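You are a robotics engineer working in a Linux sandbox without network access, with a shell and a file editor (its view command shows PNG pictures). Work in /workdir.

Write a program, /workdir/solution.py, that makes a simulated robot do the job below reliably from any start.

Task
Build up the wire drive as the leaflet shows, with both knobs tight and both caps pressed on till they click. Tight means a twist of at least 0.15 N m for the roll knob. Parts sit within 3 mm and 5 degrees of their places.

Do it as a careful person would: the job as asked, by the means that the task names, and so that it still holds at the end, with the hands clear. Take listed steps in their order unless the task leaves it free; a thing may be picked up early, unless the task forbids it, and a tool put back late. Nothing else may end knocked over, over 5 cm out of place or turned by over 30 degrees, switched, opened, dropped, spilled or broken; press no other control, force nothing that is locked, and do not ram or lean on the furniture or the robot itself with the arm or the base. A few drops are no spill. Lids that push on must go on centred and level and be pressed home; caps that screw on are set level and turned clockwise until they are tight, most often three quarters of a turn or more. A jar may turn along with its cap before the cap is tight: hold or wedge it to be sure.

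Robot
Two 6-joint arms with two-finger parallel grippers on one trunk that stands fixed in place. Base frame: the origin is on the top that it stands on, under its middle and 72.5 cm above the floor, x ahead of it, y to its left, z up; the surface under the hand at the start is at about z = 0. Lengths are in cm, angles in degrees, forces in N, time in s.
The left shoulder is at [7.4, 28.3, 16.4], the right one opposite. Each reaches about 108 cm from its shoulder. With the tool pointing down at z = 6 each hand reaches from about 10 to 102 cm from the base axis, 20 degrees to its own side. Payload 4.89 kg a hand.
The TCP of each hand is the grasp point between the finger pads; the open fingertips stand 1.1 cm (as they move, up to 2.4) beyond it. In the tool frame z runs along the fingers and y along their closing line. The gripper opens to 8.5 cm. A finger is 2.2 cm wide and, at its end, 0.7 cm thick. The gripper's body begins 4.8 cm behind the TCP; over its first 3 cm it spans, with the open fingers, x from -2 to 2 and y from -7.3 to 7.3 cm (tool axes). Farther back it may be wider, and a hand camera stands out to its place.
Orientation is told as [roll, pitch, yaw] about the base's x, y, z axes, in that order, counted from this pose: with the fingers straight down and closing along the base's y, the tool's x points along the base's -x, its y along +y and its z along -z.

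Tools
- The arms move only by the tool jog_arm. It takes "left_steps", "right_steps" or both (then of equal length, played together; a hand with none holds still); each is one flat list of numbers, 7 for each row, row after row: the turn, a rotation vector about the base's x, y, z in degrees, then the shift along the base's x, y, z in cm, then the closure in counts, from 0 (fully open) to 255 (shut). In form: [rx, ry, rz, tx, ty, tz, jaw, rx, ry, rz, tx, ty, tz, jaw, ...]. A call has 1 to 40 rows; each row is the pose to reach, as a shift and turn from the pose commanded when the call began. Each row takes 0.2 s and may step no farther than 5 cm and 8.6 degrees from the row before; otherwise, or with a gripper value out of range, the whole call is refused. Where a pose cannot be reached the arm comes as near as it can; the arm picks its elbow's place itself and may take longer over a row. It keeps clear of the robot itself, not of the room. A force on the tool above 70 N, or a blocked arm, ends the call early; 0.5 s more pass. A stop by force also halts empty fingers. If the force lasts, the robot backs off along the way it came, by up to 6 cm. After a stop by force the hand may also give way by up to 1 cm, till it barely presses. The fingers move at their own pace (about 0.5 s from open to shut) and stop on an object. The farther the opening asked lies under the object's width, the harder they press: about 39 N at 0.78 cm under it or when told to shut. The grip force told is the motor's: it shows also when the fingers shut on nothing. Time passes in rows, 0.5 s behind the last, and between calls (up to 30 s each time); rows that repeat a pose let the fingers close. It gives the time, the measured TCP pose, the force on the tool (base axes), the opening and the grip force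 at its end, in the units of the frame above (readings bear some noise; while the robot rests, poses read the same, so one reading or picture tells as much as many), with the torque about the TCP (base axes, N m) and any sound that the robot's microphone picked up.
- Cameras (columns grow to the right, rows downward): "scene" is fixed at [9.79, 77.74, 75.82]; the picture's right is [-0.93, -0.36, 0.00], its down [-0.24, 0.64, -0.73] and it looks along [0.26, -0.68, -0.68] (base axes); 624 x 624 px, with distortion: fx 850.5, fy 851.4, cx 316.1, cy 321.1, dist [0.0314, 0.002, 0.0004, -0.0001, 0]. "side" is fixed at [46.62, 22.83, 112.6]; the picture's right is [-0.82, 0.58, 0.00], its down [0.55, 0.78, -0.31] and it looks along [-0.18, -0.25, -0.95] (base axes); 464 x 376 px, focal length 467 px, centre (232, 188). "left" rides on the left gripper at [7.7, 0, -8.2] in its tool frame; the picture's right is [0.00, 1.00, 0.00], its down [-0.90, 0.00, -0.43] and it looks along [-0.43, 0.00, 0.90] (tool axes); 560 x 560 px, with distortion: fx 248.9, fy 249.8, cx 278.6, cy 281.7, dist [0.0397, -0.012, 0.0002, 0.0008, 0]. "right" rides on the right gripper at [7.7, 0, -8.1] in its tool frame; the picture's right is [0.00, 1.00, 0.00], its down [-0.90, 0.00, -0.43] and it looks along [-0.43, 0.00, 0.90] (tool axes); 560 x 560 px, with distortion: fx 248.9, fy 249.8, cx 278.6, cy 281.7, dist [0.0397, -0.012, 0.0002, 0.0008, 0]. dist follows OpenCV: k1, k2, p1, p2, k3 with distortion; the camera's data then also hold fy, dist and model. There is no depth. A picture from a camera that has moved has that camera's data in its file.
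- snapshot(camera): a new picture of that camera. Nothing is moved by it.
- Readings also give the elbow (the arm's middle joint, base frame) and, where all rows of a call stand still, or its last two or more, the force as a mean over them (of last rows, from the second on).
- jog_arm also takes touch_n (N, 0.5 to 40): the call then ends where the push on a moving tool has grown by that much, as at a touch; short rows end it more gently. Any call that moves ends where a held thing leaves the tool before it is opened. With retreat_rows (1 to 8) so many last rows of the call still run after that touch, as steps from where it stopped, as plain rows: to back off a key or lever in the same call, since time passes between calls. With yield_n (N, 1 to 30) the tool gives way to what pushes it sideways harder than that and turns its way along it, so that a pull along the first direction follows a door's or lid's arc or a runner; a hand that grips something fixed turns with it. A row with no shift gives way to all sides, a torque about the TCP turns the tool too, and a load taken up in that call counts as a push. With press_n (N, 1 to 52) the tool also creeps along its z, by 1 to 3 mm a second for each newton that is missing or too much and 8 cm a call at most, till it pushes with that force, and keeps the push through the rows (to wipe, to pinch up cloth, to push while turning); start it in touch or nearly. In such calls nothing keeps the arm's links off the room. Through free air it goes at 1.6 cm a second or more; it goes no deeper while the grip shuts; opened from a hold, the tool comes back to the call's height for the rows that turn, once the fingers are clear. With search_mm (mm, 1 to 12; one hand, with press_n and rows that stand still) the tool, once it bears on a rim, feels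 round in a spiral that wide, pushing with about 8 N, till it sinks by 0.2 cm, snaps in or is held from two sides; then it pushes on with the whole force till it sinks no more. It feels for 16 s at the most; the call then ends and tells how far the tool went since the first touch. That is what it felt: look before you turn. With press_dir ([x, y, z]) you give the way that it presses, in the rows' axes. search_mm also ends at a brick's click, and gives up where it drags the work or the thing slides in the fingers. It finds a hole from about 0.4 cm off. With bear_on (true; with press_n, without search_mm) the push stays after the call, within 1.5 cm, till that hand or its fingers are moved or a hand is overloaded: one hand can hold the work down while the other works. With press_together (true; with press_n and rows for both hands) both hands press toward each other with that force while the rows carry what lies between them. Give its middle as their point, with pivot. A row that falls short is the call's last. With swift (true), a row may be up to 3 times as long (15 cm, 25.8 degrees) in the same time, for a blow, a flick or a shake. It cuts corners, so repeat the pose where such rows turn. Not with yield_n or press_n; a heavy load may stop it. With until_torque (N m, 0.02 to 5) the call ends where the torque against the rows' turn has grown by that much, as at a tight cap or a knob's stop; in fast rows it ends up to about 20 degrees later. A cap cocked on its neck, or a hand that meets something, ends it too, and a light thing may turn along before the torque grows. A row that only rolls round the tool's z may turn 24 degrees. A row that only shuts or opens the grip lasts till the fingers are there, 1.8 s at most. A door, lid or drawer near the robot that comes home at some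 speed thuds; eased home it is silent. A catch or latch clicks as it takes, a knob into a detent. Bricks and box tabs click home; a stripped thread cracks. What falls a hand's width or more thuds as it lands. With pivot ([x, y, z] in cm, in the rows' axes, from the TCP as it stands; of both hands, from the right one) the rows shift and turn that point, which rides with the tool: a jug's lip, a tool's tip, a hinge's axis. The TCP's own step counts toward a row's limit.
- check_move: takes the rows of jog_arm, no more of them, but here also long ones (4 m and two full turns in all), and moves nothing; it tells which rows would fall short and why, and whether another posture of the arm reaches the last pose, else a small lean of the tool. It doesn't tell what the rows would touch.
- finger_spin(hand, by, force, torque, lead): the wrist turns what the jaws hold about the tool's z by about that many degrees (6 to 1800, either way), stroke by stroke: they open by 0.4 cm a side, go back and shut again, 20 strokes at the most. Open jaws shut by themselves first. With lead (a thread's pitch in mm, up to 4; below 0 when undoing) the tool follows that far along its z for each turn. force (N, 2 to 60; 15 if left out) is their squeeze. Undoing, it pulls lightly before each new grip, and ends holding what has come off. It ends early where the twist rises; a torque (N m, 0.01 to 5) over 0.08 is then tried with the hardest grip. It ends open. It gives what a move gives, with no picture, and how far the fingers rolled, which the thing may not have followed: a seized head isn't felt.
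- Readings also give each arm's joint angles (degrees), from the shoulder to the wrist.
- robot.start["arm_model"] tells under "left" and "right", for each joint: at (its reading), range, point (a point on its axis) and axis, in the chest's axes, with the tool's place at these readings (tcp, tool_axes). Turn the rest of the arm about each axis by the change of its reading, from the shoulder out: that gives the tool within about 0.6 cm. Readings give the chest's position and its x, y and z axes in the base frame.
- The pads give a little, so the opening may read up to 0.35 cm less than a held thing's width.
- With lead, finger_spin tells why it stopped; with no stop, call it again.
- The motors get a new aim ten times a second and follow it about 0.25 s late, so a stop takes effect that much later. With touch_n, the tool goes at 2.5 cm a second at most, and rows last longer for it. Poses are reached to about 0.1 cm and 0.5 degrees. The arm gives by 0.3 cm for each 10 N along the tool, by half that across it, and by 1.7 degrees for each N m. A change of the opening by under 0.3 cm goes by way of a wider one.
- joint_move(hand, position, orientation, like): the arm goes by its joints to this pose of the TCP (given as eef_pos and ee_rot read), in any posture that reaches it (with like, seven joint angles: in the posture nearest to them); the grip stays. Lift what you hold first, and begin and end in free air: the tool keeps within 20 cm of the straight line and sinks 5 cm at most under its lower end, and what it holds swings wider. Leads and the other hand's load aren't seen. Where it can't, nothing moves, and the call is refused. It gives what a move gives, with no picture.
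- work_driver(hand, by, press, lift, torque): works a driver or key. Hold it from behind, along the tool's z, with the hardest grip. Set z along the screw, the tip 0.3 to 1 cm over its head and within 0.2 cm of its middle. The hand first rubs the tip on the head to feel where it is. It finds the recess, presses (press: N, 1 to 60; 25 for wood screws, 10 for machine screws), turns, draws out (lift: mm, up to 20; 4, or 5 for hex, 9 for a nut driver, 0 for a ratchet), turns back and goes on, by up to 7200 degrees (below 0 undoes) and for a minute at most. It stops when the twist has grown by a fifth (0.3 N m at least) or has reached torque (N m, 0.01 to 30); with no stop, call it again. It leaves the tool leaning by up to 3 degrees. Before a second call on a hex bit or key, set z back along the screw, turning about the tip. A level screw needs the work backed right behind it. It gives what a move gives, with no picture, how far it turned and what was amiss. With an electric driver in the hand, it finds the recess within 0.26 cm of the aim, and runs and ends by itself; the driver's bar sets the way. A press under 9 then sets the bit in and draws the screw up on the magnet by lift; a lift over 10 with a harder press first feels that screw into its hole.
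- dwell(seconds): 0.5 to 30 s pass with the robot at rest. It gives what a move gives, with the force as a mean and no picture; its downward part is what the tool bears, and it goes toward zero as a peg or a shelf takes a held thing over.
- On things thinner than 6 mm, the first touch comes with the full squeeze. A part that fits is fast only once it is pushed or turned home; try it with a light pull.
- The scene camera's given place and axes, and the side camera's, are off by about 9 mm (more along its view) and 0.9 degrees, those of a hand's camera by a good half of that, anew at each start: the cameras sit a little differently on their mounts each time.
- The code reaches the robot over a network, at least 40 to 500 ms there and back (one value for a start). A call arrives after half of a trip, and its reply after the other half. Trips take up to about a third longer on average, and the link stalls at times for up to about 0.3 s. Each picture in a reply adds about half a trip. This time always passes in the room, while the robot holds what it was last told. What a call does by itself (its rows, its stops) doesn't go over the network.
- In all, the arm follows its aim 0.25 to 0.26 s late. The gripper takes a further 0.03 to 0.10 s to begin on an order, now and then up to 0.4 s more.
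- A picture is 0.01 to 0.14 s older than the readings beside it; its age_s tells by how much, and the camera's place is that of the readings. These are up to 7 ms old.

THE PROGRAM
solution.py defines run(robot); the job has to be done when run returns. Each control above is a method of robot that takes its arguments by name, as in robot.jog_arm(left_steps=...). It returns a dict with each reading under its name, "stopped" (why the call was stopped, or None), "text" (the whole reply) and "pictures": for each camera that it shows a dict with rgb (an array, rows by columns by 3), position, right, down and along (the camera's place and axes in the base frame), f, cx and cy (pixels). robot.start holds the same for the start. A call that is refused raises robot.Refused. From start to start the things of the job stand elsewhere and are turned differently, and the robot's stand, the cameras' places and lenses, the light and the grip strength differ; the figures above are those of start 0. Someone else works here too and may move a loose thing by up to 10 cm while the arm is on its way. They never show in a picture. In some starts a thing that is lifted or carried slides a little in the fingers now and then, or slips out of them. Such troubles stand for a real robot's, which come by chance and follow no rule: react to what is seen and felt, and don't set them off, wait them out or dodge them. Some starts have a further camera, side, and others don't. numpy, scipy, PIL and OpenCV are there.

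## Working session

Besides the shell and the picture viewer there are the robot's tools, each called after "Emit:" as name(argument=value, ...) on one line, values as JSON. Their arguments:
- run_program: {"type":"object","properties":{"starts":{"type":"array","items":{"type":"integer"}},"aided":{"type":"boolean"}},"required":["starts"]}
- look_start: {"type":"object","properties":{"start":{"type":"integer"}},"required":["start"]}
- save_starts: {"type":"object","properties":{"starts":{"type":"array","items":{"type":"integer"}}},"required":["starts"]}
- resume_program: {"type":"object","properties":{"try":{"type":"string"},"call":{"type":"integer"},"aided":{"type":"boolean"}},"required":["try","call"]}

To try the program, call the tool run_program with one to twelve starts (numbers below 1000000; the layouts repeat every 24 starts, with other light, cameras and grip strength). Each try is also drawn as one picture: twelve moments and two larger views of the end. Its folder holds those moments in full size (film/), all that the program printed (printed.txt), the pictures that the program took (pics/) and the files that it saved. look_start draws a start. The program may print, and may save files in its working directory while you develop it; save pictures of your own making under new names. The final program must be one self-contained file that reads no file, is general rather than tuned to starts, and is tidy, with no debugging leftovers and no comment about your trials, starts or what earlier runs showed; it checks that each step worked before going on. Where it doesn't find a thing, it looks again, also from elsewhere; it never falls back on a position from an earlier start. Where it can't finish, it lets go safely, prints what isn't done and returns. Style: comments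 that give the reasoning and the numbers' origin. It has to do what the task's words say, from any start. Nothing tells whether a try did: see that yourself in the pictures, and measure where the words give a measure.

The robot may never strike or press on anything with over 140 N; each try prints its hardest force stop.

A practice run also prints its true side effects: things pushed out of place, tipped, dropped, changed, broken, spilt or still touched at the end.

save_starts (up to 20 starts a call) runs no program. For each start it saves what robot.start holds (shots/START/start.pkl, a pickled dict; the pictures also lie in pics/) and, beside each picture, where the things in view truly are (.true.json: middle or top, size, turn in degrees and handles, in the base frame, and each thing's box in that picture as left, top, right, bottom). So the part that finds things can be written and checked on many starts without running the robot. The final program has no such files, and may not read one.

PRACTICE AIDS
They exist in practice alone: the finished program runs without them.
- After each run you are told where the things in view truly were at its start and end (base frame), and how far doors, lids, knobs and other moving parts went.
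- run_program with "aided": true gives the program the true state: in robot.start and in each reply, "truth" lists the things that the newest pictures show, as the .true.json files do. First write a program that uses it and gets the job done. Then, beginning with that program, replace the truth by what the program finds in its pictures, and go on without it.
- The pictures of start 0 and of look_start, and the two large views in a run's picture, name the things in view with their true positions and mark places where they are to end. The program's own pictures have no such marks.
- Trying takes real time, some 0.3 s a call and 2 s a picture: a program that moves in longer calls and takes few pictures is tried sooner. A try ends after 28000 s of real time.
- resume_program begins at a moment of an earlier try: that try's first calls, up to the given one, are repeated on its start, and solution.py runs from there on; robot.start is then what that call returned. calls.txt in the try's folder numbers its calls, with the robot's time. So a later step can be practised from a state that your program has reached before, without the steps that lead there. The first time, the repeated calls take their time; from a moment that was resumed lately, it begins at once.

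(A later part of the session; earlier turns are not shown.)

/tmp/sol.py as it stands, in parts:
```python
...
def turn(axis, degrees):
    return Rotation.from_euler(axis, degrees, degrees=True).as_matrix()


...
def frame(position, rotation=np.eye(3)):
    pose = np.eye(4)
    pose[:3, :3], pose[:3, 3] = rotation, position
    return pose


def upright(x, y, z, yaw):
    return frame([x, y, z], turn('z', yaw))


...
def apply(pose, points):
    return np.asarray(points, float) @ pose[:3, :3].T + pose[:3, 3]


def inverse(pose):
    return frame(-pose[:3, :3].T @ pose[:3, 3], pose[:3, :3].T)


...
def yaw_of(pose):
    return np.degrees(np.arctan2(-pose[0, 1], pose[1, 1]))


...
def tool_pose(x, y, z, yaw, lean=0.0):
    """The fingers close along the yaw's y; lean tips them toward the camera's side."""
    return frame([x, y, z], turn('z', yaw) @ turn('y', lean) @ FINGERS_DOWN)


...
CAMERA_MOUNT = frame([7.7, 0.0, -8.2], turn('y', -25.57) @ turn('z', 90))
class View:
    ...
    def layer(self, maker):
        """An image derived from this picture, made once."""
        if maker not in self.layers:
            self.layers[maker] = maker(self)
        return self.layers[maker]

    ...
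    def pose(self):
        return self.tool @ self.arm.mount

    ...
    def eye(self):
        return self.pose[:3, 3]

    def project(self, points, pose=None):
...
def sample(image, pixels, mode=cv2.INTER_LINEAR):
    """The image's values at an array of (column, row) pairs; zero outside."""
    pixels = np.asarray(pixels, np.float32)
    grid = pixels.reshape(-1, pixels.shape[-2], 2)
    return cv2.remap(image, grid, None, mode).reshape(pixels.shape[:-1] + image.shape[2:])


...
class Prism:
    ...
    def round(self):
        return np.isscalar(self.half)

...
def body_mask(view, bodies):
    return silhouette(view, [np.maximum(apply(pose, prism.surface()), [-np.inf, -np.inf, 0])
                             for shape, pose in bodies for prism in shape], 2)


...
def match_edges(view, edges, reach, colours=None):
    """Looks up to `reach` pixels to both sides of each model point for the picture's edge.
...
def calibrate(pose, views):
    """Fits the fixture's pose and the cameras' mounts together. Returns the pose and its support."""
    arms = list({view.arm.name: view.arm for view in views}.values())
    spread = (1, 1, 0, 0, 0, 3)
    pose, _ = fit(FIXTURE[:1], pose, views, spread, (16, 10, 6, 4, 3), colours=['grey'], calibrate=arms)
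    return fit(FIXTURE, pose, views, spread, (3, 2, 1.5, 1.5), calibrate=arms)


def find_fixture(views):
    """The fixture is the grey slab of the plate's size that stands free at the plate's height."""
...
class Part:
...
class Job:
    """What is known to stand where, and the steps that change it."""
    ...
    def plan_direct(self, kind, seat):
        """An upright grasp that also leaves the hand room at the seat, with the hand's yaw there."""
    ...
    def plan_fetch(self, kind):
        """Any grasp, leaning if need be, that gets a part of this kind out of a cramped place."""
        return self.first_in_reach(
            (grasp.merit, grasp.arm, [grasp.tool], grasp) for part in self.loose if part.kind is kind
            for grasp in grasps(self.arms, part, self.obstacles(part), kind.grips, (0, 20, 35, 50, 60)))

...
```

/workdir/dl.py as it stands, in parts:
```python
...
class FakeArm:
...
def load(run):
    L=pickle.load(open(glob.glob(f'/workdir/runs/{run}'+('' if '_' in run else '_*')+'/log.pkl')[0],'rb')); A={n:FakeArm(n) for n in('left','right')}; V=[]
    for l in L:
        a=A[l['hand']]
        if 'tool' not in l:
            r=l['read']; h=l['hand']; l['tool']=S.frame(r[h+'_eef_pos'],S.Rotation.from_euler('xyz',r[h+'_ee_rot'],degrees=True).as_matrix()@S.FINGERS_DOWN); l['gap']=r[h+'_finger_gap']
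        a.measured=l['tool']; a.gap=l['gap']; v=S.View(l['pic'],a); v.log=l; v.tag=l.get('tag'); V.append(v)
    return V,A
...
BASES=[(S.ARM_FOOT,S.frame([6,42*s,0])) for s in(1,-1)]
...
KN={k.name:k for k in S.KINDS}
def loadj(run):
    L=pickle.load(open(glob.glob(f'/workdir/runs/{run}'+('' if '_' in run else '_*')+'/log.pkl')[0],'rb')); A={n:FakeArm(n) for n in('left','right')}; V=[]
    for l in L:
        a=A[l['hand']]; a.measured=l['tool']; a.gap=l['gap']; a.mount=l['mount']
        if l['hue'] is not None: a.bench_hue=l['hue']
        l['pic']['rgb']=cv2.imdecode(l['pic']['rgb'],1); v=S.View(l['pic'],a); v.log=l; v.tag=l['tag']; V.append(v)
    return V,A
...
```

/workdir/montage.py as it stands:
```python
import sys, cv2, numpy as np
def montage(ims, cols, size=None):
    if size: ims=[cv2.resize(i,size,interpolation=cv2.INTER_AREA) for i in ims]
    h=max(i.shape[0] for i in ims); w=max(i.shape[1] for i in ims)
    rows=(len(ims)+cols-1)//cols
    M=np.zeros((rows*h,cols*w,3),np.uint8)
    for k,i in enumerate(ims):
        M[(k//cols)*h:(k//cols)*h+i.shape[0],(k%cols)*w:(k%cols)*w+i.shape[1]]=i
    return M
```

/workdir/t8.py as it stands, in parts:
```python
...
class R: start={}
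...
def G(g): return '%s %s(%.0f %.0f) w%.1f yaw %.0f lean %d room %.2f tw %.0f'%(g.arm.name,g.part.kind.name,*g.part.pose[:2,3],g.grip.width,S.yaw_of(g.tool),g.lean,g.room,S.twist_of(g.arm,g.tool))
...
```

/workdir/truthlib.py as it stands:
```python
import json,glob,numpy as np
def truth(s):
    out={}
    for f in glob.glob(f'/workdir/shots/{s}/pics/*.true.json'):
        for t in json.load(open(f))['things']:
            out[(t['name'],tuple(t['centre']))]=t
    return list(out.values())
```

View /workdir/v/a.png

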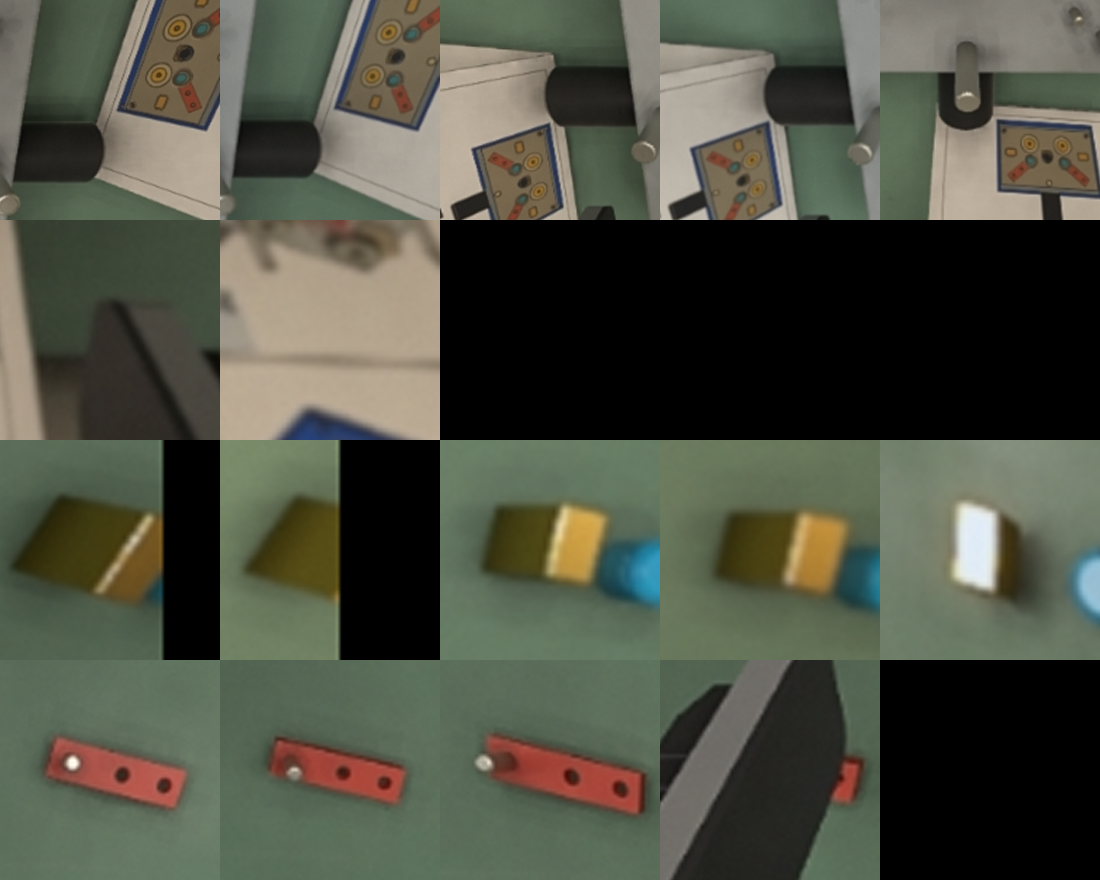

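```bash
cd /workdir && cat > t14.py <<'EOF'
from dl import *
L=pickle.load(open('layouts.pkl','rb'))
for n in sorted(L):
    d=[x for x in glob.glob(f'runs/01[045]_start{n}')][0]
    log=pickle.load(open(d+'/log.pkl','rb'))
    T=[t for l in log for t in (l.get('truth') or []) if 'leaf' in t['name']]
    p=dict(L[n]['sur']).get('LEAFLET')
    if n==0: print(T[0])
    t=T[0]; R=S.turn('z',t['yaw'])
    print(n,t['centre'],t['size'],t['yaw'],'| est',p[:2,3],'%.1f'%S.yaw_of(p),'rel',(R.T@(p[:3,3]-t['centre']))[:2], 'F',L[n]['F'][:2,3])
EOF
python3 t14.py
cat > t15.py <<'EOF'
from dl import *
import t8,time
L=pickle.load(open('layouts.pkl','rb'))
def job(n):
    A={k:FakeArm(k) for k in('left','right')}
    for k in A: A[k].aim=S.tool_pose(42,59*A[k].side,36,0); A[k].gap=8.5; A[k].twist=0
    J=S.Job.__new__(S.Job); J.arms=list(A.values()); J.own_body=[(S.TRUNK,np.eye(4))]+BASES; F=L[n]['F']; J.fixed=J.own_body+[(getattr(S,k),p) for k,p in L[n]['sur']]+[(S.FIXTURE,F)]; J.fixture=F
    J.loose=[S.Part(KN[k],p) for k,p in L[n]['parts']]; J.seated=[]; J.held=None; J.reaches=lambda a,t:True; J.spoiled=[]; J.unsure=[]
    return J
if __name__=='__main__':
  for n in map(int,sys.argv[1:]):
    J=job(n); o=[]
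    for kind,seat in S.SEATS:
        seat=J.fixture@seat; p=J.plan_direct(kind,seat)
        if p:
            g=p[0]
            if g.room<.4: o.append('tight '+t8.G(g))
        else:
            g=J.plan_fetch(kind); o.append('FETCH '+(t8.G(g) if g else 'NONE '+kind.name+str([(p.pose[:2,3]-J.fixture[:2,3]).round(1) for p in J.loose if p.kind is kind])))
        if g: J.loose.remove(g.part)
        else: J.loose.remove([p for p in J.loose if p.kind is kind][0])
        J.seated.append(S.Part(kind,seat))
    print(n,J.fixture[:2,3],*['\n    '+x for x in o],flush=True)
EOF
(time python3 t15.py $(seq 0 11) > /tmp/a.txt) & python3 t15.py $(seq 12 23) > /tmp/b.txt; wait; cat /tmp/a.txt /tmp/b.txt
```

```text
0 [30.77 -0.01] 
    FETCH left wire guide(18 22) w1.2 yaw -33 lean 20 room 5.82 tw -6 
    FETCH right drive roll(22 -26) w4.0 yaw 6 lean 20 room 4.52 tw -2 
    FETCH right pressure roll(28 -34) w3.0 yaw -15 lean 20 room 10.40 tw 0
1 [30.78  0.  ] 
    FETCH right roll spacer(25 -28) w2.6 yaw 5 lean 20 room 2.35 tw 2 
    FETCH right drive roll(42 -4) w4.0 yaw -54 lean 60 room 0.56 tw -62 
    tight left axle cap(9 4) w1.8 yaw -142 lean 0 room 0.28 tw -76 
    FETCH right axle cap(8 -28) w1.8 yaw 37 lean 35 room 3.58 tw 9
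2 [35.77 -5.  ] 
    FETCH right wire guide(16 -25) w2.0 yaw 39 lean 20 room 6.42 tw 15 
    FETCH NONE wire guide[array([10.3,  3.6])] 
    FETCH left roll spacer(7 17) w2.6 yaw -50 lean 20 room 6.02 tw 5 
    FETCH right pressure arm(27 -27) w1.8 yaw 67 lean 20 room 6.16 tw 50
3 [ 35.76 -14.99] 
    tight right wire guide(40 -1) w2.0 yaw 71 lean 0 room 0.35 tw 35 
    FETCH right roll spacer(29 -41) w2.6 yaw -35 lean 20 room 8.34 tw -2 
    FETCH right pressure arm(14 -21) w0.8 yaw 42 lean 20 room 7.92 tw 1 
    FETCH right drive roll(21 -31) w4.0 yaw -8 lean 20 room 3.24 tw 1 
    tight left axle cap(31 -1) w1.8 yaw -83 lean 0 room 0.33 tw -39
4 [35.77 -4.98] 
    tight left roll spacer(29 9) w2.6 yaw -60 lean 0 room 0.17 tw -24 
    FETCH right pressure arm(18 -25) w0.8 yaw 8 lean 20 room 7.34 tw 1
5 [35.77 -5.01] 
    FETCH right roll spacer(18 -26) w2.6 yaw 8 lean 20 room 2.16 tw -1 
    FETCH right pressure roll(29 -33) w3.0 yaw -5 lean 20 room 8.18 tw 4 
    FETCH right roll knob(18 -32) w2.4 yaw -4 lean 35 room 5.15 tw 7
6 [35.77 -9.99] 
    FETCH left wire guide(37 2) w2.3 yaw 88 lean 60 room 0.83 tw 95 
    tight right axle cap(56 -14) w1.8 yaw 96 lean 0 room 0.38 tw 80
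7 [35.77  5.  ] 
    FETCH right wire guide(12 -23) w1.2 yaw 82 lean 20 room 6.88 tw 34 
    FETCH left drive roll(20 30) w4.0 yaw 4 lean 20 room 6.05 tw -1 
    FETCH left axle cap(9 17) w1.8 yaw -57 lean 20 room 6.76 tw -4 
    FETCH right axle cap(20 -33) w1.8 yaw -5 lean 20 room 4.63 tw 7
8 [35.76  5.01] 
    FETCH right roll spacer(47 0) w2.6 yaw -60 lean 60 room 1.00 tw -70 
    FETCH left pressure arm(8 24) w1.8 yaw -124 lean 20 room 5.54 tw -63 
    FETCH left roll knob(23 25) w2.4 yaw -6 lean 20 room 3.66 tw 4
9 [30.76  0.  ] 
    FETCH left roll spacer(21 24) w2.6 yaw -10 lean 20 room 1.65 tw 4 
    FETCH right pressure arm(5 -22) w0.8 yaw 50 lean 20 room 7.24 tw 4 
    FETCH left drive roll(25 30) w4.0 yaw 4 lean 20 room 8.95 tw 1
10 [ 30.77 -10.  ] 
    FETCH right wire guide(23 -30) w2.0 yaw 8 lean 20 room 2.20 tw 8 
    FETCH right roll spacer(23 -38) w2.6 yaw -26 lean 20 room 3.94 tw 7 
    FETCH left drive roll(7 18) w4.0 yaw -49 lean 20 room 6.89 tw 3 
    FETCH right drive roll(16 -37) w4.0 yaw -4 lean 50 room 1.15 tw 15 
    FETCH right roll knob(14 -18) w2.4 yaw 37 lean 20 room 2.94 tw -2
11 [ 30.77 -15.01] 
    FETCH right wire guide(31 -43) w1.2 yaw -48 lean 20 room 4.24 tw -10 
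    FETCH right roll spacer(12 -20) w2.6 yaw 40 lean 20 room 3.89 tw -0 
    FETCH right pressure arm(17 -31) w1.8 yaw 3 lean 35 room 2.16 tw 7 
    FETCH right drive roll(8 -29) w4.0 yaw 34 lean 50 room 1.92 tw 8 
    FETCH right axle cap(42 -20) w1.8 yaw -59 lean 60 room 0.94 tw -46
12 [ 35.78 -14.99] 
    FETCH left wire guide(16 21) w1.2 yaw -28 lean 20 room 10.64 tw 0 
    FETCH right roll spacer(8 -25) w2.6 yaw 38 lean 20 room 5.31 tw 3 
    tight right pressure arm(14 -2) w1.8 yaw 65 lean 0 room 0.28 tw 5 
    FETCH right drive roll(25 -43) w4.0 yaw -39 lean 20 room 2.62 tw 5 
    FETCH right axle cap(24 -31) w1.8 yaw 7 lean 20 room 1.56 tw 10
13 [35.77 -4.98] 
    FETCH right drive roll(26 -42) w4.0 yaw -42 lean 20 room 7.28 tw 0 
    FETCH right drive roll(47 2) w4.0 yaw 21 lean 20 room 0.84 tw -12 
    tight left axle cap(29 8) w1.8 yaw -78 lean 0 room 0.23 tw -40
14 [30.76 -5.02] 
    FETCH right wire guide(9 -27) w2.0 yaw 56 lean 35 room 2.74 tw 15 
    tight left pressure arm(38 9) w1.8 yaw 129 lean 0 room 0.33 tw 157 
    FETCH right pressure arm(22 -41) w1.8 yaw -23 lean 35 room 4.63 tw 14 
    FETCH right roll knob(5 -22) w2.4 yaw 57 lean 20 room 7.81 tw 2 
    FETCH right axle cap(42 -1) w1.8 yaw 70 lean 20 room 0.26 tw 30
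15 [30.77  0.  ] 
    FETCH right wire guide(15 -19) w1.2 yaw 70 lean 20 room 6.07 tw 25 
    FETCH right roll spacer(41 -5) w2.6 yaw -64 lean 60 room 0.15 tw -68 
    FETCH left pressure arm(26 32) w0.8 yaw 15 lean 20 room 5.14 tw 0 
    FETCH right axle cap(20 -26) w1.8 yaw 3 lean 20 room 8.99 tw -3
16 [ 35.76 -19.98] 
    FETCH right wire guide(18 -45) w1.2 yaw -45 lean 50 room 2.85 tw 13 
    FETCH right wire guide(47 -24) w2.3 yaw -64 lean 50 room 0.68 tw -48 
    FETCH right roll spacer(17 -23) w2.6 yaw 15 lean 20 room 3.43 tw -5 
    FETCH right pressure arm(25 -32) w0.8 yaw -17 lean 20 room 1.05 tw -4 
    FETCH right drive roll(28 -52) w4.0 yaw -60 lean 20 room 7.35 tw -1 
    FETCH right pressure roll(24 -40) w3.0 yaw -41 lean 20 room 4.60 tw -1
17 [35.76  4.99] 
    FETCH left wire guide(11 24) w2.0 yaw -59 lean 20 room 5.21 tw -19 
    FETCH left drive roll(26 38) w4.0 yaw 28 lean 20 room 8.25 tw 0 
    FETCH right axle cap(20 -32) w1.8 yaw -2 lean 20 room 4.75 tw 7
18 [30.77  0.02] 
    FETCH right roll spacer(28 -35) w2.6 yaw -22 lean 20 room 8.15 tw -4 
    FETCH right pressure arm(20 -26) w1.8 yaw 33 lean 20 room 5.47 tw 17 
    FETCH left roll knob(22 28) w2.4 yaw -6 lean 20 room 5.43 tw -2
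19 [35.77 -5.01] 
    FETCH right pressure arm(22 -23) w0.8 yaw 33 lean 0 room 2.72 tw 7 
    FETCH right drive roll(14 -21) w4.0 yaw 35 lean 20 room 7.39 tw 1
20 [ 35.77 -20.01] 
    FETCH right roll spacer(21 -30) w2.6 yaw 1 lean 20 room 1.01 tw 3 
    FETCH right pressure roll(19 -38) w3.0 yaw -27 lean 35 room 3.08 tw 9 
    FETCH right axle cap(24 -26) w1.8 yaw 1 lean 20 room 0.49 tw -6
21 [ 30.77 -14.99] 
    FETCH right wire guide(10 -27) w2.0 yaw 55 lean 35 room 5.21 tw 17 
    FETCH right wire guide(44 -11) w2.3 yaw -115 lean 0 room 0.67 tw -139 
    FETCH right roll knob(21 -44) w2.4 yaw -50 lean 35 room 4.59 tw 7
22 [ 35.78 -14.98] 
    FETCH right wire guide(27 -33) w2.3 yaw -21 lean 20 room 1.55 tw -6 
    FETCH right pressure arm(28 -41) w0.8 yaw -44 lean 20 room 9.64 tw -2 
    FETCH right drive roll(16 -36) w4.0 yaw -17 lean 50 room 1.28 tw 10 
    FETCH right pressure roll(22 -28) w3.0 yaw -2 lean 20 room 1.67 tw -2
23 [35.78 -4.99] 
    FETCH right roll spacer(29 -33) w2.6 yaw -13 lean 20 room 2.64 tw -0 
    FETCH left pressure roll(16 24) w3.0 yaw -18 lean 20 room 8.56 tw 2 
    FETCH right axle cap(24 -34) w1.8 yaw -18 lean 20 room 7.47 tw -1Traceback (most recent call last):
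  File "/workdir/t14.py", line 8, in <module>
    if n==0: print(T[0])
                   ~^^^
IndexError: list index out of range

real	0m58.816s
user	0m58.185s
sys	0m0.070s
```

```bash
cd /workdir && ls shots | tr '\n' ' '; cat truthlib.py; python3 -c "
from truthlib import truth
import json,glob
for f in glob.glob('shots/2/pics/*.true.json')[:1]:
    d=json.load(open(f)); print([t for t in (d if isinstance(d,list) else d['things']) if 'leaf' in t['name']], {t['name'] for t in (d if isinstance(d,list) else d['things'])})
"; ls shots/2 shots/2/pics
```

```text
0 1 10 11 12 13 14 15 16 17 18 19 2 20 21 22 23 3 4 5 6 7 8 9 import json,glob,numpy as np
def truth(s):
    out={}
    for f in glob.glob(f'/workdir/shots/{s}/pics/*.true.json'):
        for t in json.load(open(f))['things']:
            out[(t['name'],tuple(t['centre']))]=t
    return list(out.values())
[] {'pressure arm', 'wire guide', 'roll knob', 'roll spacer', 'drive guard', 'pressure roll', 'drive roll', 'axle cap'}
shots/2:
pics
start.pkl

shots/2/pics:
000_left.json
000_left.png
000_left.true.json
000_right.json
000_right.png
000_right.true.json
000_scene.json
000_scene.png
000_scene.true.json
000_side.json
000_side.png
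000_side.true.json
```

```bash
cd /workdir && cat > t16.py <<'EOF'
from dl import *
L=pickle.load(open('layouts.pkl','rb')); ims=[]
for run,idx in [('015_start12',(0,3,7,13)),('014_start2',(0,3,7,13))]:
    V,A=loadj(run); V=V[:16]; n=int(run.split('start')[1]); p=dict(L[n]['sur'])['LEAFLET']
    for a in A.values(): a.mount=S.CAMERA_MOUNT.copy()
    S.calibrate(L[n]['F'],V) if 0 else None
    for k in idx:
        v=V[k]; im=v.rgb[:,:,::-1].astype(np.uint8).copy()
        t=np.linspace(0,1,40)[:,None]; C=np.array([[0,-21,0],[0,21,0],[29.7,21,0],[29.7,-21,0]])
        for a,b in zip(C,np.roll(C,1,0)):
            P=S.apply(p,a*(1-t)+b*t); P=P[S.apply(S.inverse(v.pose),P)[:,2]>3]
            for u in v.project(P):
                if abs(u).max()<1000: cv2.circle(im,tuple(u.astype(int)),2,(255,0,255),-1)
        ims.append(cv2.resize(im,(400,400),interpolation=cv2.INTER_AREA))
cv2.imwrite('v/a.png',np.vstack([np.hstack(ims[:4]),np.hstack(ims[4:])]))
EOF
python3 t16.py
```

```text
(no output)
```

View /workdir/v/a.png

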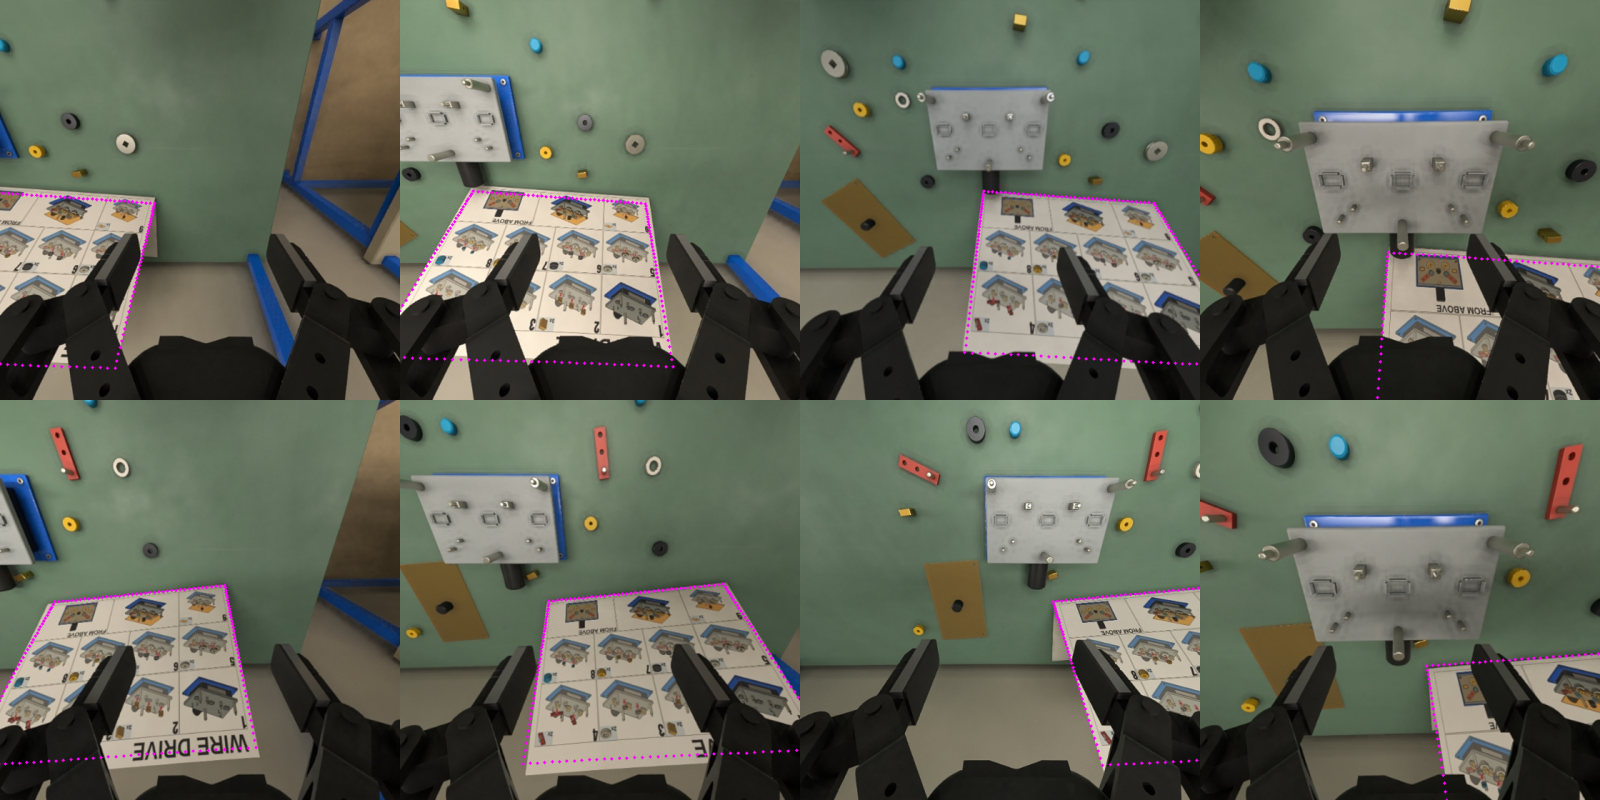

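```bash
cd /workdir && cat > t17.py <<'EOF'
from dl import *
from scipy.optimize import least_squares
L=pickle.load(open('layouts.pkl','rb')); ims=[]
def edges(q):
    x,y,yaw,lean,Ln,W=q; p=S.upright(x,y,0,yaw)@S.frame([0,0,0],S.turn('y',-lean))
    t=np.linspace(.03,.97,30)[:,None]; C=np.array([[0,-W,0],[0,W,0],[Ln,W,0],[Ln,-W,0]]); E=[]
    for a,b in zip(C,np.roll(C,-1,0)):
        d=(b-a)/np.linalg.norm(b-a); P=a*(1-t)+b*t; E.append(np.stack([S.apply(p,P),np.tile(p[:3,:3]@d,(30,1)),np.tile(p[:3,:3]@np.cross(S.UP,d),(30,1))],1))
    return np.concatenate(E)
for run in ['015_start12','014_start2','015_start4','015_start19','015_start7']:
    V,A=loadj(run); V=V[:16]; n=int(run.split('start')[1]); p=dict(L[n]['sur'])['LEAFLET']
    for a in A.values(): a.mount=S.CAMERA_MOUNT.copy()
    F,_=S.calibrate(S.find_fixture(V[:8]),V)
    q=np.array([*p[:2,3],S.yaw_of(p),63,31,21.]); q0=q.copy()
    for v in V: v.hidden=S.body_mask(v,[(S.FIXTURE,F)])
    for reach in (14,10,6,4,3,2,2):
        E=edges(q); dE=np.stack([(edges(q+np.eye(6)[k]*.01)-E)[:,0]/.01 for k in range(6)],2); Js=[];ms=[]
        for v in V:
            u=v.project(E[:,0]); ok=(u.min(1)>6)&(u.max(1)<550)&(S.apply(S.inverse(v.pose),E[:,0])[:,2]>3)&(S.sample(v.layer(S.finger_mask)+v.hidden,u)<.5)
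            if ok.sum()<2: continue
            m,pull=S.match_edges(v,E[ok],reach); g=~np.isnan(m); Js.append(np.einsum('ni,nik->nk',pull,dE[ok])[g]); ms.append(m[g])
        J=np.vstack(Js); m=np.concatenate(ms); q=q+least_squares(lambda s:m-J@s,np.zeros(6),loss='cauchy',f_scale=reach/4).x
    print(run,q0,q,'inl %.2f'%np.mean(abs(m)<1))
    for k in (0,3,7,13):
        v=V[k]; im=v.rgb[:,:,::-1].astype(np.uint8).copy(); P=edges(q)[:,0]; P=P[S.apply(S.inverse(v.pose),P)[:,2]>3]
        for u in v.project(P):
            if abs(u).max()<1000: cv2.circle(im,tuple(u.astype(int)),2,(255,0,255),-1)
        ims.append(cv2.resize(im,(400,400),interpolation=cv2.INTER_AREA))
cv2.imwrite('v/a.png',np.vstack([np.hstack(ims[:4]),np.hstack(ims[4:8])]))
EOF
python3 t17.py
```

```text
015_start12 [52.5  4.  -4.5 63.  31.  21. ] [51.05  3.73 -4.42 62.64 32.76 21.01] inl 0.81
014_start2 [51.5 21.5  6.  63.  31.  21. ] [51.28 21.39  6.04 62.55 31.22 20.99] inl 0.77
015_start4 [53.  20.   1.5 63.  31.  21. ] [52.97 20.39  0.65 62.14 32.83 20.98] inl 0.80
015_start19 [51.5 15.5  1.5 63.  31.  21. ] [51.31 14.99 -0.09 62.79 29.99 21.01] inl 0.80
015_start7 [49.5 34.5 -4.5 63.  31.  21. ] [49.19 34.34 -4.88 61.72 36.81 21.09] inl 0.78
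```

View /workdir/v/a.png

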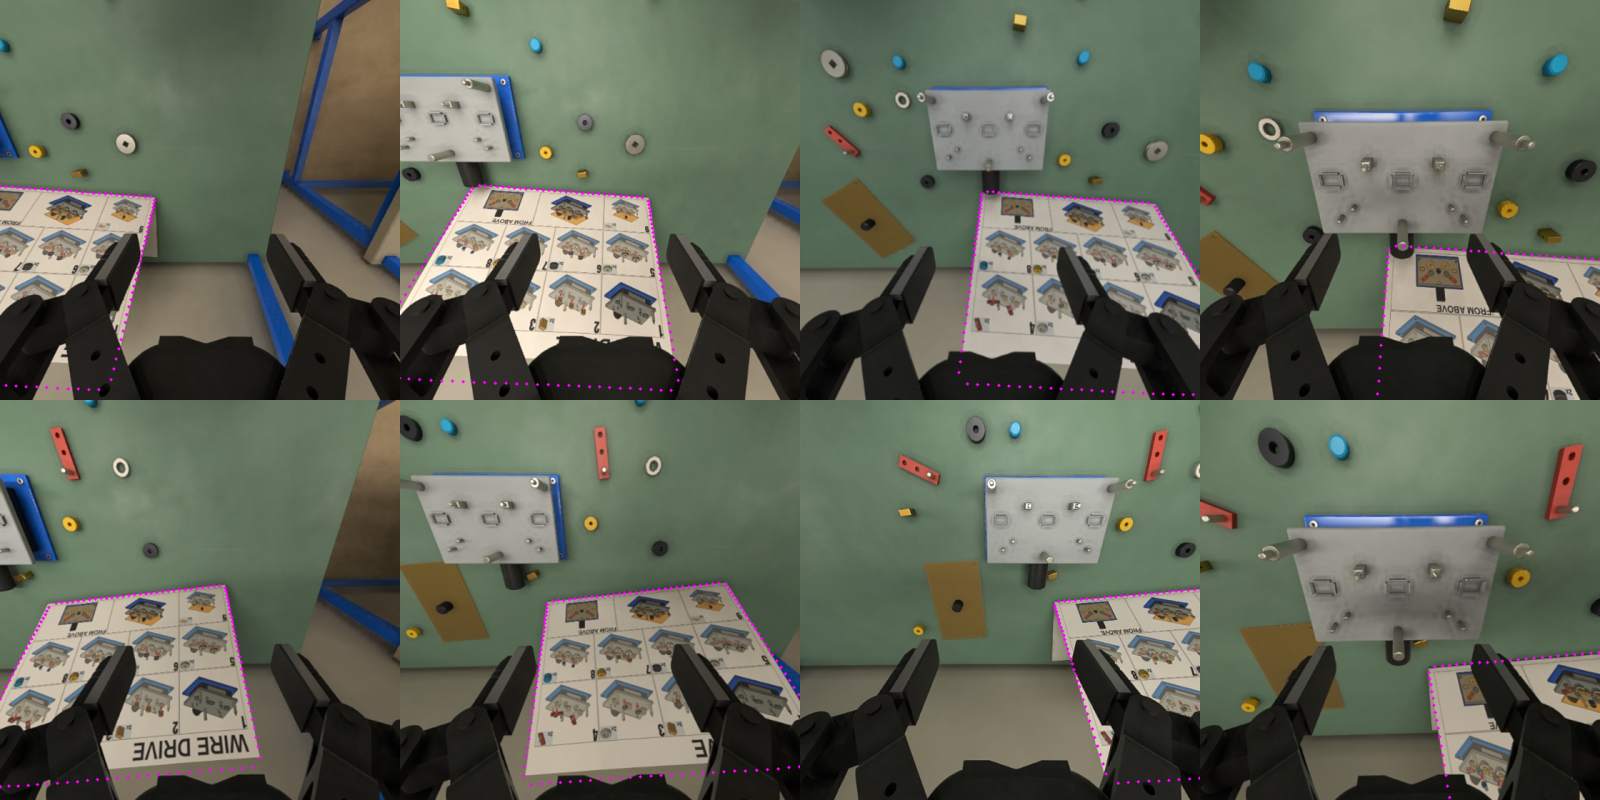

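```bash
cd /workdir && grep -a -E "finger_spin" runs/014_start*/trace.txt | cut -c1-620 | head -14; grep -a -B3 -A2 "snap" runs/014_start0/trace.txt | cut -c1-330 | head -14; grep -a -B4 -A1 "out of reach" runs/014_start16/trace.txt | grep -av check_move | cut -c1-420 | head -12
```

```text
runs/014_start0/trace.txt:[520 816]     finger_spin {'hand': 'right', 'by': 1440, 'force': 20, 'torque': 0.25, 'lead': 1.0} [28.0, -3.67, 11.25] [-0.2, -0.3, 0.5] 3.63 ['fingers rolled: 1050.0', 'strokes: 7']
runs/014_start0/trace.txt:[521 883]     finger_spin {'hand': 'right', 'by': 1440, 'force': 20, 'torque': 0.25, 'lead': 1.0} [27.96, -3.67, 10.92] [0.9, 0.5, 0.4] 3.63 ['fingers rolled: 1080.0', 'strokes: 7']
runs/014_start0/trace.txt:[522 904]     finger_spin {'hand': 'right', 'by': 1440, 'force': 20, 'torque': 0.25, 'lead': 1.0} [27.97, -3.66, 10.89] [0.1, 0.0, -0.4] 3.51 ['fingers rolled: 41.0', 'strokes: 2', 'stopped: the twist at the wrist rose to the torque asked for']
runs/014_start0/trace.txt:[553 1005]     finger_spin {'hand': 'left', 'by': 1440, 'force': 20, 'torque': 0.25, 'lead': 1.0} [27.94, 3.69, 11.15] [-0.2, -0.4, 0.2] 3.54 ['fingers rolled: 1050.0', 'strokes: 7']
runs/014_start0/trace.txt:[554 1071]     finger_spin {'hand': 'left', 'by': 1440, 'force': 20, 'torque': 0.25, 'lead': 1.0} [28.0, 3.68, 10.93] [-0.2, -0.1, -0.6] 3.54 ['fingers rolled: 1080.0', 'strokes: 7']
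runs/014_start0/trace.txt:[555 1091]     finger_spin {'hand': 'left', 'by': 1440, 'force': 20, 'torque': 0.25, 'lead': 1.0} [28.0, 3.68, 10.91] [0.6, 0.2, -0.3] 3.7 ['fingers rolled: 31.0', 'strokes: 2', 'stopped: the twist at the wrist rose to the torque asked for']
runs/014_start16/trace.txt:[658 1150]     finger_spin {'hand': 'right', 'by': 1440, 'force': 20, 'torque': 0.25, 'lead': 1.0} [32.99, -23.66, 11.19] [-0.7, 0.1, 0.8] 3.68 ['fingers rolled: 1060.0', 'strokes: 7']
runs/014_start16/trace.txt:[659 1217]     finger_spin {'hand': 'right', 'by': 1440, 'force': 20, 'torque': 0.25, 'lead': 1.0} [32.89, -23.72, 10.92] [-1.3, -0.8, -0.4] 3.63 ['fingers rolled: 1080.0', 'strokes: 7']
runs/014_start16/trace.txt:[660 1236]     finger_spin {'hand': 'right', 'by': 1440, 'force': 20, 'torque': 0.25, 'lead': 1.0} [32.92, -23.69, 10.89] [0.0, 0.0, -0.2] 3.57 ['fingers rolled: 21.0', 'strokes: 2', 'stopped: the twist at the wrist rose to the torque asked for']
runs/014_start16/trace.txt:[750 1399]     finger_spin {'hand': 'right', 'by': 1440, 'force': 20, 'torque': 0.25, 'lead': 1.0} [33.1, -16.24, 11.63] [0.3, 0.0, 0.2] 0.0 ['fingers rolled: 170.0', 'strokes: 2', 'stopped: the grip shut on nothing']
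runs/014_start16/trace.txt:[751 1402]     finger_spin {'hand': 'right', 'by': 1440, 'force': 20, 'torque': 0.25, 'lead': 1.0} [33.1, -16.24, 11.63] [1.5, -1.1, -0.8] 0.0 ['fingers rolled: 0.0', 'strokes: 0', 'stopped: the jaws are shut, and hold nothing']
runs/014_start16/trace.txt:[752 1404]     finger_spin {'hand': 'right', 'by': 1440, 'force': 20, 'torque': 0.25, 'lead': 1.0} [33.1, -16.24, 11.63] [-0.5, 0.0, 0.2] 0.0 ['fingers rolled: 0.0', 'strokes: 0', 'stopped: the jaws are shut, and hold nothing']
runs/014_start16/trace.txt:[753 1406]     finger_spin {'hand': 'right', 'by': 1440, 'force': 20, 'torque': 0.25, 'lead': 1.0} [33.1, -16.24, 11.63] [0.3, 0.3, 0.7] 0.0 ['fingers rolled: 0.0', 'strokes: 0', 'stopped: the jaws are shut, and hold nothing']
[574 1113]     look 92 held err(tool) [-0.07  0.02  0.  ] yaw -0 tilt 1
[575 1115] pick True (3.37 12.67 0.00|0.5 0.0) gap 1.75 cpu 0.1
[582 1125]     look 93 held err(tool) [-0.03 -0.03 -0.02] yaw 0 tilt 1
[583 1129]     jog_arm {'touch_n': 10} [31.48, -3.63, 10.8] [-0.1, 0.6, 0.8] 1.75 ['heard: snap', 'stopped in row 14 (left hand): touch']
[586 1132] insert SEATED 14 cpu 0.1
[588 1132] plan_direct left axle cap (46.43 -3.91 0.00|107.5 0.0) w1.8 tool(46.43 -3.91 2.81|-57.5 0.0) room 1.12 yaw -30 cpu 0.4
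--
[602 1150]     look 96 held err(tool) [-0.04  0.06 -0.  ] yaw -0 tilt 0
[603 1152] pick True (46.46 -3.88 0.00|107.5 0.0) gap 1.75 cpu 0.1
[610 1160]     look 97 held err(tool) [-0.03 -0.    0.02] yaw -0 tilt 0
[611 1164]     jog_arm {'touch_n': 10} [31.6, 3.72, 10.87] [-1.4, 1.1, 8.1] 1.75 ['heard: snap']
[614 1168] insert SEATED 15 cpu 0.1
[618 1174] plan_direct right drive guard (52.07 -25.75 0.00|12.3 0.0) w2.4 tool(52.07 -25.75 3.38|-2.7 0.0) room 12.39 yaw -105 cpu 0.4
[81 138]     jog_arm {'touch_n': 10} [34.98, -20.05, 9.26] [-1.1, -0.1, 5.9] 1.22 []
[84 143] insert SEATED 1 cpu 0.1
[84 143] plan_direct none cpu 0.0
[85 143] plan_fetch right wire guide (18.04 -44.71 0.00|136.5 0.0) w1.2 tool(18.99 -45.61 3.29|-43.5 50.0) room 2.88 cpu 0.5
[93 158]     jog_arm {'touch_n': 6} [18.87, -45.7, 6.77] [-0.7, -0.2, -0.7] 2.6 ["right hand out of reach, approached as far as the arm can: row 1 (row 1: the arm would meet the robot's body; short by 0.5 cm and 0.0 degrees)"]
[93 158] pick FAILED the fingers met something over the wire guide
```

```bash
cd /workdir && grep -a -E "insert|touch_n': 10|press_n" runs/014_start0/trace.txt | cut -c1-200 | head -50; grep -a -h -o "hand='[a-z]*', by.*" runs/014_start0/calls.txt | head -3; grep -a finger_spin runs/014_start0/calls.txt | cut -c1-900 | head -4
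```

```text
[79 117]     jog_arm {'touch_n': 10} [29.91, 0.01, 9.28] [4.2, 2.6, 3.9] 2.0 []
[82 121] insert SEATED 1 cpu 0.1
[106 152]     jog_arm {'touch_n': 10} [29.93, -7.99, 9.3] [-3.8, 0.2, 3.0] 2.0 []
[109 156] insert SEATED 2 cpu 0.1
[156 221]     jog_arm {'touch_n': 10} [30.05, 8.06, 9.63] [-2.6, -0.6, 1.8] 2.01 ['stopped in row 8 (left hand): touch']
[157 228]     jog_arm {'press_n': 12, 'search_mm': 4} [30.03, 7.88, 9.3] [-1.3, 1.0, 0.9] 2.01 ['the left tool went since the first touch: [-0.02, -0.14, -0.28]', 'stopped in row 3 (left hand): it san
[160 231] insert SEATED 3 cpu 0.1
[242 349]     jog_arm {'touch_n': 10} [27.96, -3.73, 8.82] [-1.4, 3.1, -0.5] 2.63 ['stopped in row 23 (left hand): touch']
[243 354]     jog_arm {'press_n': 12, 'search_mm': 4} [27.95, -3.5, 8.52] [0.4, -1.9, -0.2] 2.63 ['the left tool went since the first touch: [-0.04, 0.23, 0.0]', 'stopped in row 3 (left hand): it sank
[246 358] insert SEATED 4 cpu 0.1
[271 392]     jog_arm {'touch_n': 10} [27.97, 3.83, 8.6] [-0.3, 0.6, -0.1] 2.51 ['stopped in row 26 (left hand): touch']
[274 396] insert SEATED 5 cpu 0.1
[299 430]     jog_arm {'touch_n': 10} [34.1, -6.67, 8.54] [-0.7, -0.9, 2.0] 1.8 []
[302 433] insert SEATED 6 cpu 0.1
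[327 467]     jog_arm {'touch_n': 10} [34.08, 6.51, 10.19] [-0.5, 1.2, 0.1] 1.77 ['stopped in row 8 (left hand): touch']
[328 479]     jog_arm {'press_n': 12, 'search_mm': 4} [34.1, 6.71, 8.58] [-0.8, 0.7, 1.7] 1.77 ['the left tool went since the first touch: [0.04, 0.1, -0.02]', 'stopped in row 3 (left hand): it sank a
[331 483] insert SEATED 7 cpu 0.1
[356 517]     jog_arm {'touch_n': 10} [28.01, -3.91, 10.45] [0.0, -0.2, 0.0] 3.99 ['stopped in row 14 (left hand): touch']
[357 521]     jog_arm {'press_n': 12, 'search_mm': 4} [28.0, -3.73, 9.3] [0.2, -0.8, 0.7] 3.99 ['the left tool went since the first touch: [-0.01, 0.18, -1.15]', 'stopped in row 3 (left hand): it sank
[360 524] insert SEATED 8 cpu 0.1
[409 596]     jog_arm {'touch_n': 10} [27.97, 3.65, 9.33] [0.3, 1.4, 1.0] 4.01 ['stopped in row 22 (right hand): touch']
[412 599] insert SEATED 9 cpu 0.1
[439 642]     jog_arm {'touch_n': 10} [31.68, -3.62, 9.47] [0.3, 0.1, 0.9] 2.93 ['stopped in row 21 (left hand): touch']
[442 645] insert SEATED 10 cpu 0.1
[491 719]     jog_arm {'touch_n': 10} [31.56, 3.73, 9.37] [-1.7, -1.8, 8.2] 3.0 []
[494 723] insert SEATED 11 cpu 0.1
[519 755]     jog_arm {'touch_n': 10} [27.99, -3.69, 11.49] [0.4, -0.9, 0.4] 2.35 ['stopped in row 10 (right hand): touch']
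[525 907] insert SEATED 12 cpu 0.2
[552 946]     jog_arm {'touch_n': 10} [27.94, 3.74, 11.52] [-0.6, 0.4, -0.1] 2.41 ['stopped in row 10 (left hand): touch']
[558 1094] insert SEATED 13 cpu 0.2
[583 1129]     jog_arm {'touch_n': 10} [31.48, -3.63, 10.8] [-0.1, 0.6, 0.8] 1.75 ['heard: snap', 'stopped in row 14 (left hand): touch']
[586 1132] insert SEATED 14 cpu 0.1
[611 1164]     jog_arm {'touch_n': 10} [31.6, 3.72, 10.87] [-1.4, 1.1, 8.1] 1.75 ['heard: snap']
[614 1168] insert SEATED 15 cpu 0.1
[702 1300]     jog_arm {'touch_n': 10} [30.62, -0.03, 13.97] [-1.8, -0.5, 4.8] 2.41 []
[705 1304] insert SEATED 16 cpu 0.1
520 815.7 s finger_spin
521 882.9 s finger_spin
522 903.7 s finger_spin
553 1005.0 s finger_spin
```

```bash
cd /workdir && grep -a -E "held err|plan_direct [lr]|SEATED|first touch" runs/014_start0/trace.txt | sed -e 's/cpu.*//' -e "s/jog_arm {'press_n': 12, 'search_mm': 4}//" | cut -c1-170 | head -90
```

```text
[56 78] plan_direct left wire guide (35.34 25.78 0.00|-77.9 0.0) w2.0 tool(35.34 25.78 3.30|12.1 0.0) room 1.41 yaw -0 
[70 102]     look 17 held err(tool) [-0.04  0.02 -0.  ] yaw 0 tilt 0
[78 114]     look 18 held err(tool) [-0.03 -0.02 -0.08] yaw -0 tilt 0
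[82 121] insert SEATED 1 
[84 121] plan_direct left wire guide (37.88 21.04 0.00|71.5 0.0) w2.0 tool(37.88 21.04 3.30|-18.5 0.0) room 2.05 yaw -0 
[98 139]     look 21 held err(tool) [-0.03 -0.02 -0.  ] yaw 0 tilt 0
[105 149]     look 22 held err(tool) [-0.02  0.02  0.01] yaw 0 tilt 0
[109 156] insert SEATED 2 
[124 175]     look 25 held err(tool) [-0.01  0.01 -0.  ] yaw -0 tilt 0
[133 187] plan_direct left wire guide (36.00 30.03 0.00|-0.2 0.0) w2.0 tool(36.00 30.03 3.30|89.8 0.0) room 6.25 yaw -0 
[147 206]     look 27 held err(tool) [ 0.03 -0.02  0.  ] yaw 1 tilt 0
[155 218]     look 28 held err(tool) [ 0.05  0.02 -0.01] yaw 1 tilt 0
[157 228]      [30.03, 7.88, 9.3] [-1.3, 1.0, 0.9] 2.01 ['the left tool went since the first touch: [-0.02, -0.14, -0.28]', 'stopped in row 3 (left hand): it sank and bea
[160 231] insert SEATED 3 
[162 231] plan_direct left roll spacer (26.57 21.79 0.00|111.4 0.0) w2.6 tool(26.57 21.79 2.55|-38.6 0.0) room 4.42 yaw -75 
[219 310] plan_direct left roll spacer (26.59 21.81 0.00|137.3 0.0) w2.6 tool(26.59 21.81 2.55|-27.7 0.0) room 4.18 yaw -75 
[233 332]     look 48 held err(tool) [-0.01 -0.07 -0.  ] yaw 0 tilt 0
[241 343]     look 49 held err(tool) [-0.03 -0.03 -0.02] yaw 0 tilt 0
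[243 354]      [27.95, -3.5, 8.52] [0.4, -1.9, -0.2] 2.63 ['the left tool went since the first touch: [-0.04, 0.23, 0.0]', 'stopped in row 3 (left hand): it sank and bear
[246 358] insert SEATED 4 
[248 358] plan_direct left roll spacer (15.25 0.83 0.00|45.7 0.0) w2.6 tool(15.25 0.83 2.55|-59.3 0.0) room 1.02 yaw -60 
[262 376]     look 52 held err(tool) [-0.06  0.01  0.  ] yaw -0 tilt 0
[270 386]     look 53 held err(tool) [-0.12  0.04 -0.06] yaw 0 tilt 0
[274 396] insert SEATED 5 
[276 396] plan_direct left pressure arm (11.02 11.81 0.00|-115.4 0.0) w1.8 tool(10.42 10.55 2.59|-115.4 0.0) room 3.69 yaw -50 
[290 414]     look 56 held err(tool) [-0.02  0.06  0.  ] yaw -1 tilt 0
[298 425]     look 57 held err(tool) [ 0.01  0.05 -0.01] yaw 0 tilt 0
[302 433] insert SEATED 6 
[304 433] plan_direct left pressure arm (33.70 -25.61 0.00|175.0 0.0) w1.8 tool(32.30 -25.49 2.59|-5.0 0.0) room 5.45 yaw -130 
[318 451]     look 60 held err(tool) [-0.04  0.01  0.  ] yaw 0 tilt 0
[326 464]     look 61 held err(tool) [-0.04 -0.01 -0.02] yaw -0 tilt 0
[328 479]      [34.1, 6.71, 8.58] [-0.8, 0.7, 1.7] 1.77 ['the left tool went since the first touch: [0.04, 0.1, -0.02]', 'stopped in row 3 (left hand): it sank and bears 
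[331 483] insert SEATED 7 
[333 483] plan_direct left drive roll (32.42 17.37 0.00|91.0 0.0) w4.0 tool(32.42 17.37 2.49|-89.0 0.0) room 2.64 yaw 180 
[347 502]     look 64 held err(tool) [-0.02 -0.03  0.  ] yaw -0 tilt 0
[355 513]     look 65 held err(tool) [-0.05  0.04 -0.02] yaw -0 tilt 0
[357 521]      [28.0, -3.73, 9.3] [0.2, -0.8, 0.7] 3.99 ['the left tool went since the first touch: [-0.01, 0.18, -1.15]', 'stopped in row 3 (left hand): it sank and bear
[360 524] insert SEATED 8 
[377 550]     look 68 held err(tool) [-0.03  0.05 -0.01] yaw -0 tilt 0
[386 561] plan_direct right drive roll (30.08 -20.05 0.00|0.5 0.0) w4.0 tool(30.08 -20.05 2.49|0.5 0.0) room 3.03 yaw -0 
[400 579]     look 70 held err(tool) [0.01 0.04 0.  ] yaw 1 tilt 0
[408 590]     look 71 held err(tool) [ 0.01 -0.02  0.01] yaw 2 tilt 0
[412 599] insert SEATED 9 
[416 606] plan_direct left pressure roll (40.00 15.56 0.00|90.6 0.0) w3.0 tool(40.00 15.56 2.59|15.6 0.0) room 1.90 yaw -15 
[430 626]     look 74 held err(tool) [-0.03  0.02 -0.  ] yaw 0 tilt 0
[438 636]     look 75 held err(tool) [0.03 0.03 0.03] yaw 0 tilt 0
[442 645] insert SEATED 10 
[459 671]     look 78 held err(tool) [ 0.04 -0.02  0.02] yaw 0 tilt 0
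[468 683] plan_direct right pressure roll (37.96 -42.11 0.00|90.1 0.0) w3.0 tool(37.96 -42.11 2.59|-44.9 0.0) room 6.74 yaw 15 
[482 701]     look 80 held err(tool) [ 0.04 -0.04 -0.  ] yaw 0 tilt 0
[490 714]     look 81 held err(tool) [ 0.04 -0.06  0.  ] yaw 0 tilt 0
[494 723] insert SEATED 11 
[496 723] plan_direct right roll knob (14.47 -14.71 0.00|90.7 0.0) w2.4 tool(14.47 -14.71 2.93|45.7 0.0) room 6.96 yaw 45 
[510 742]     look 84 held err(tool) [ 0.02 -0.03  0.  ] yaw -0 tilt 0
[518 752]     look 85 held err(tool) [ 0.02 -0.05  0.04] yaw 0 tilt 0
[525 907] insert SEATED 12 
[529 913] plan_direct left roll knob (18.47 10.90 0.00|89.3 0.0) w2.4 tool(18.47 10.90 2.93|-45.7 0.0) room 2.31 yaw -45 
[543 934]     look 88 held err(tool) [-0.01  0.    0.  ] yaw 0 tilt 1
[551 943]     look 89 held err(tool) [-0.01 -0.   -0.  ] yaw 0 tilt 1
[558 1094] insert SEATED 13 
[560 1094] plan_direct left axle cap (3.48 12.59 0.00|0.5 0.0) w1.8 tool(3.48 12.59 2.81|-59.5 0.0) room 4.08 yaw -30 
[574 1113]     look 92 held err(tool) [-0.07  0.02  0.  ] yaw -0 tilt 1
[582 1125]     look 93 held err(tool) [-0.03 -0.03 -0.02] yaw 0 tilt 1
[586 1132] insert SEATED 14 
[588 1132] plan_direct left axle cap (46.43 -3.91 0.00|107.5 0.0) w1.8 tool(46.43 -3.91 2.81|-57.5 0.0) room 1.12 yaw -30 
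[602 1150]     look 96 held err(tool) [-0.04  0.06 -0.  ] yaw -0 tilt 0
[610 1160]     look 97 held err(tool) [-0.03 -0.    0.02] yaw -0 tilt 0
[614 1168] insert SEATED 15 
[618 1174] plan_direct right drive guard (52.07 -25.75 0.00|12.3 0.0) w2.4 tool(52.07 -25.75 3.38|-2.7 0.0) room 12.39 yaw -105 
[679 1265] plan_direct right drive guard (56.02 -20.39 0.00|11.8 0.0) w2.4 tool(56.02 -20.39 3.38|11.8 0.0) room 8.48 yaw -90 
[693 1284]     look 117 held err(tool) [-0.01 -0.01  0.  ] yaw 0 tilt 0
[701 1296]     look 118 held err(tool) [-0.01  0.    0.07] yaw 0 tilt 0
[705 1304] insert SEATED 16 
```

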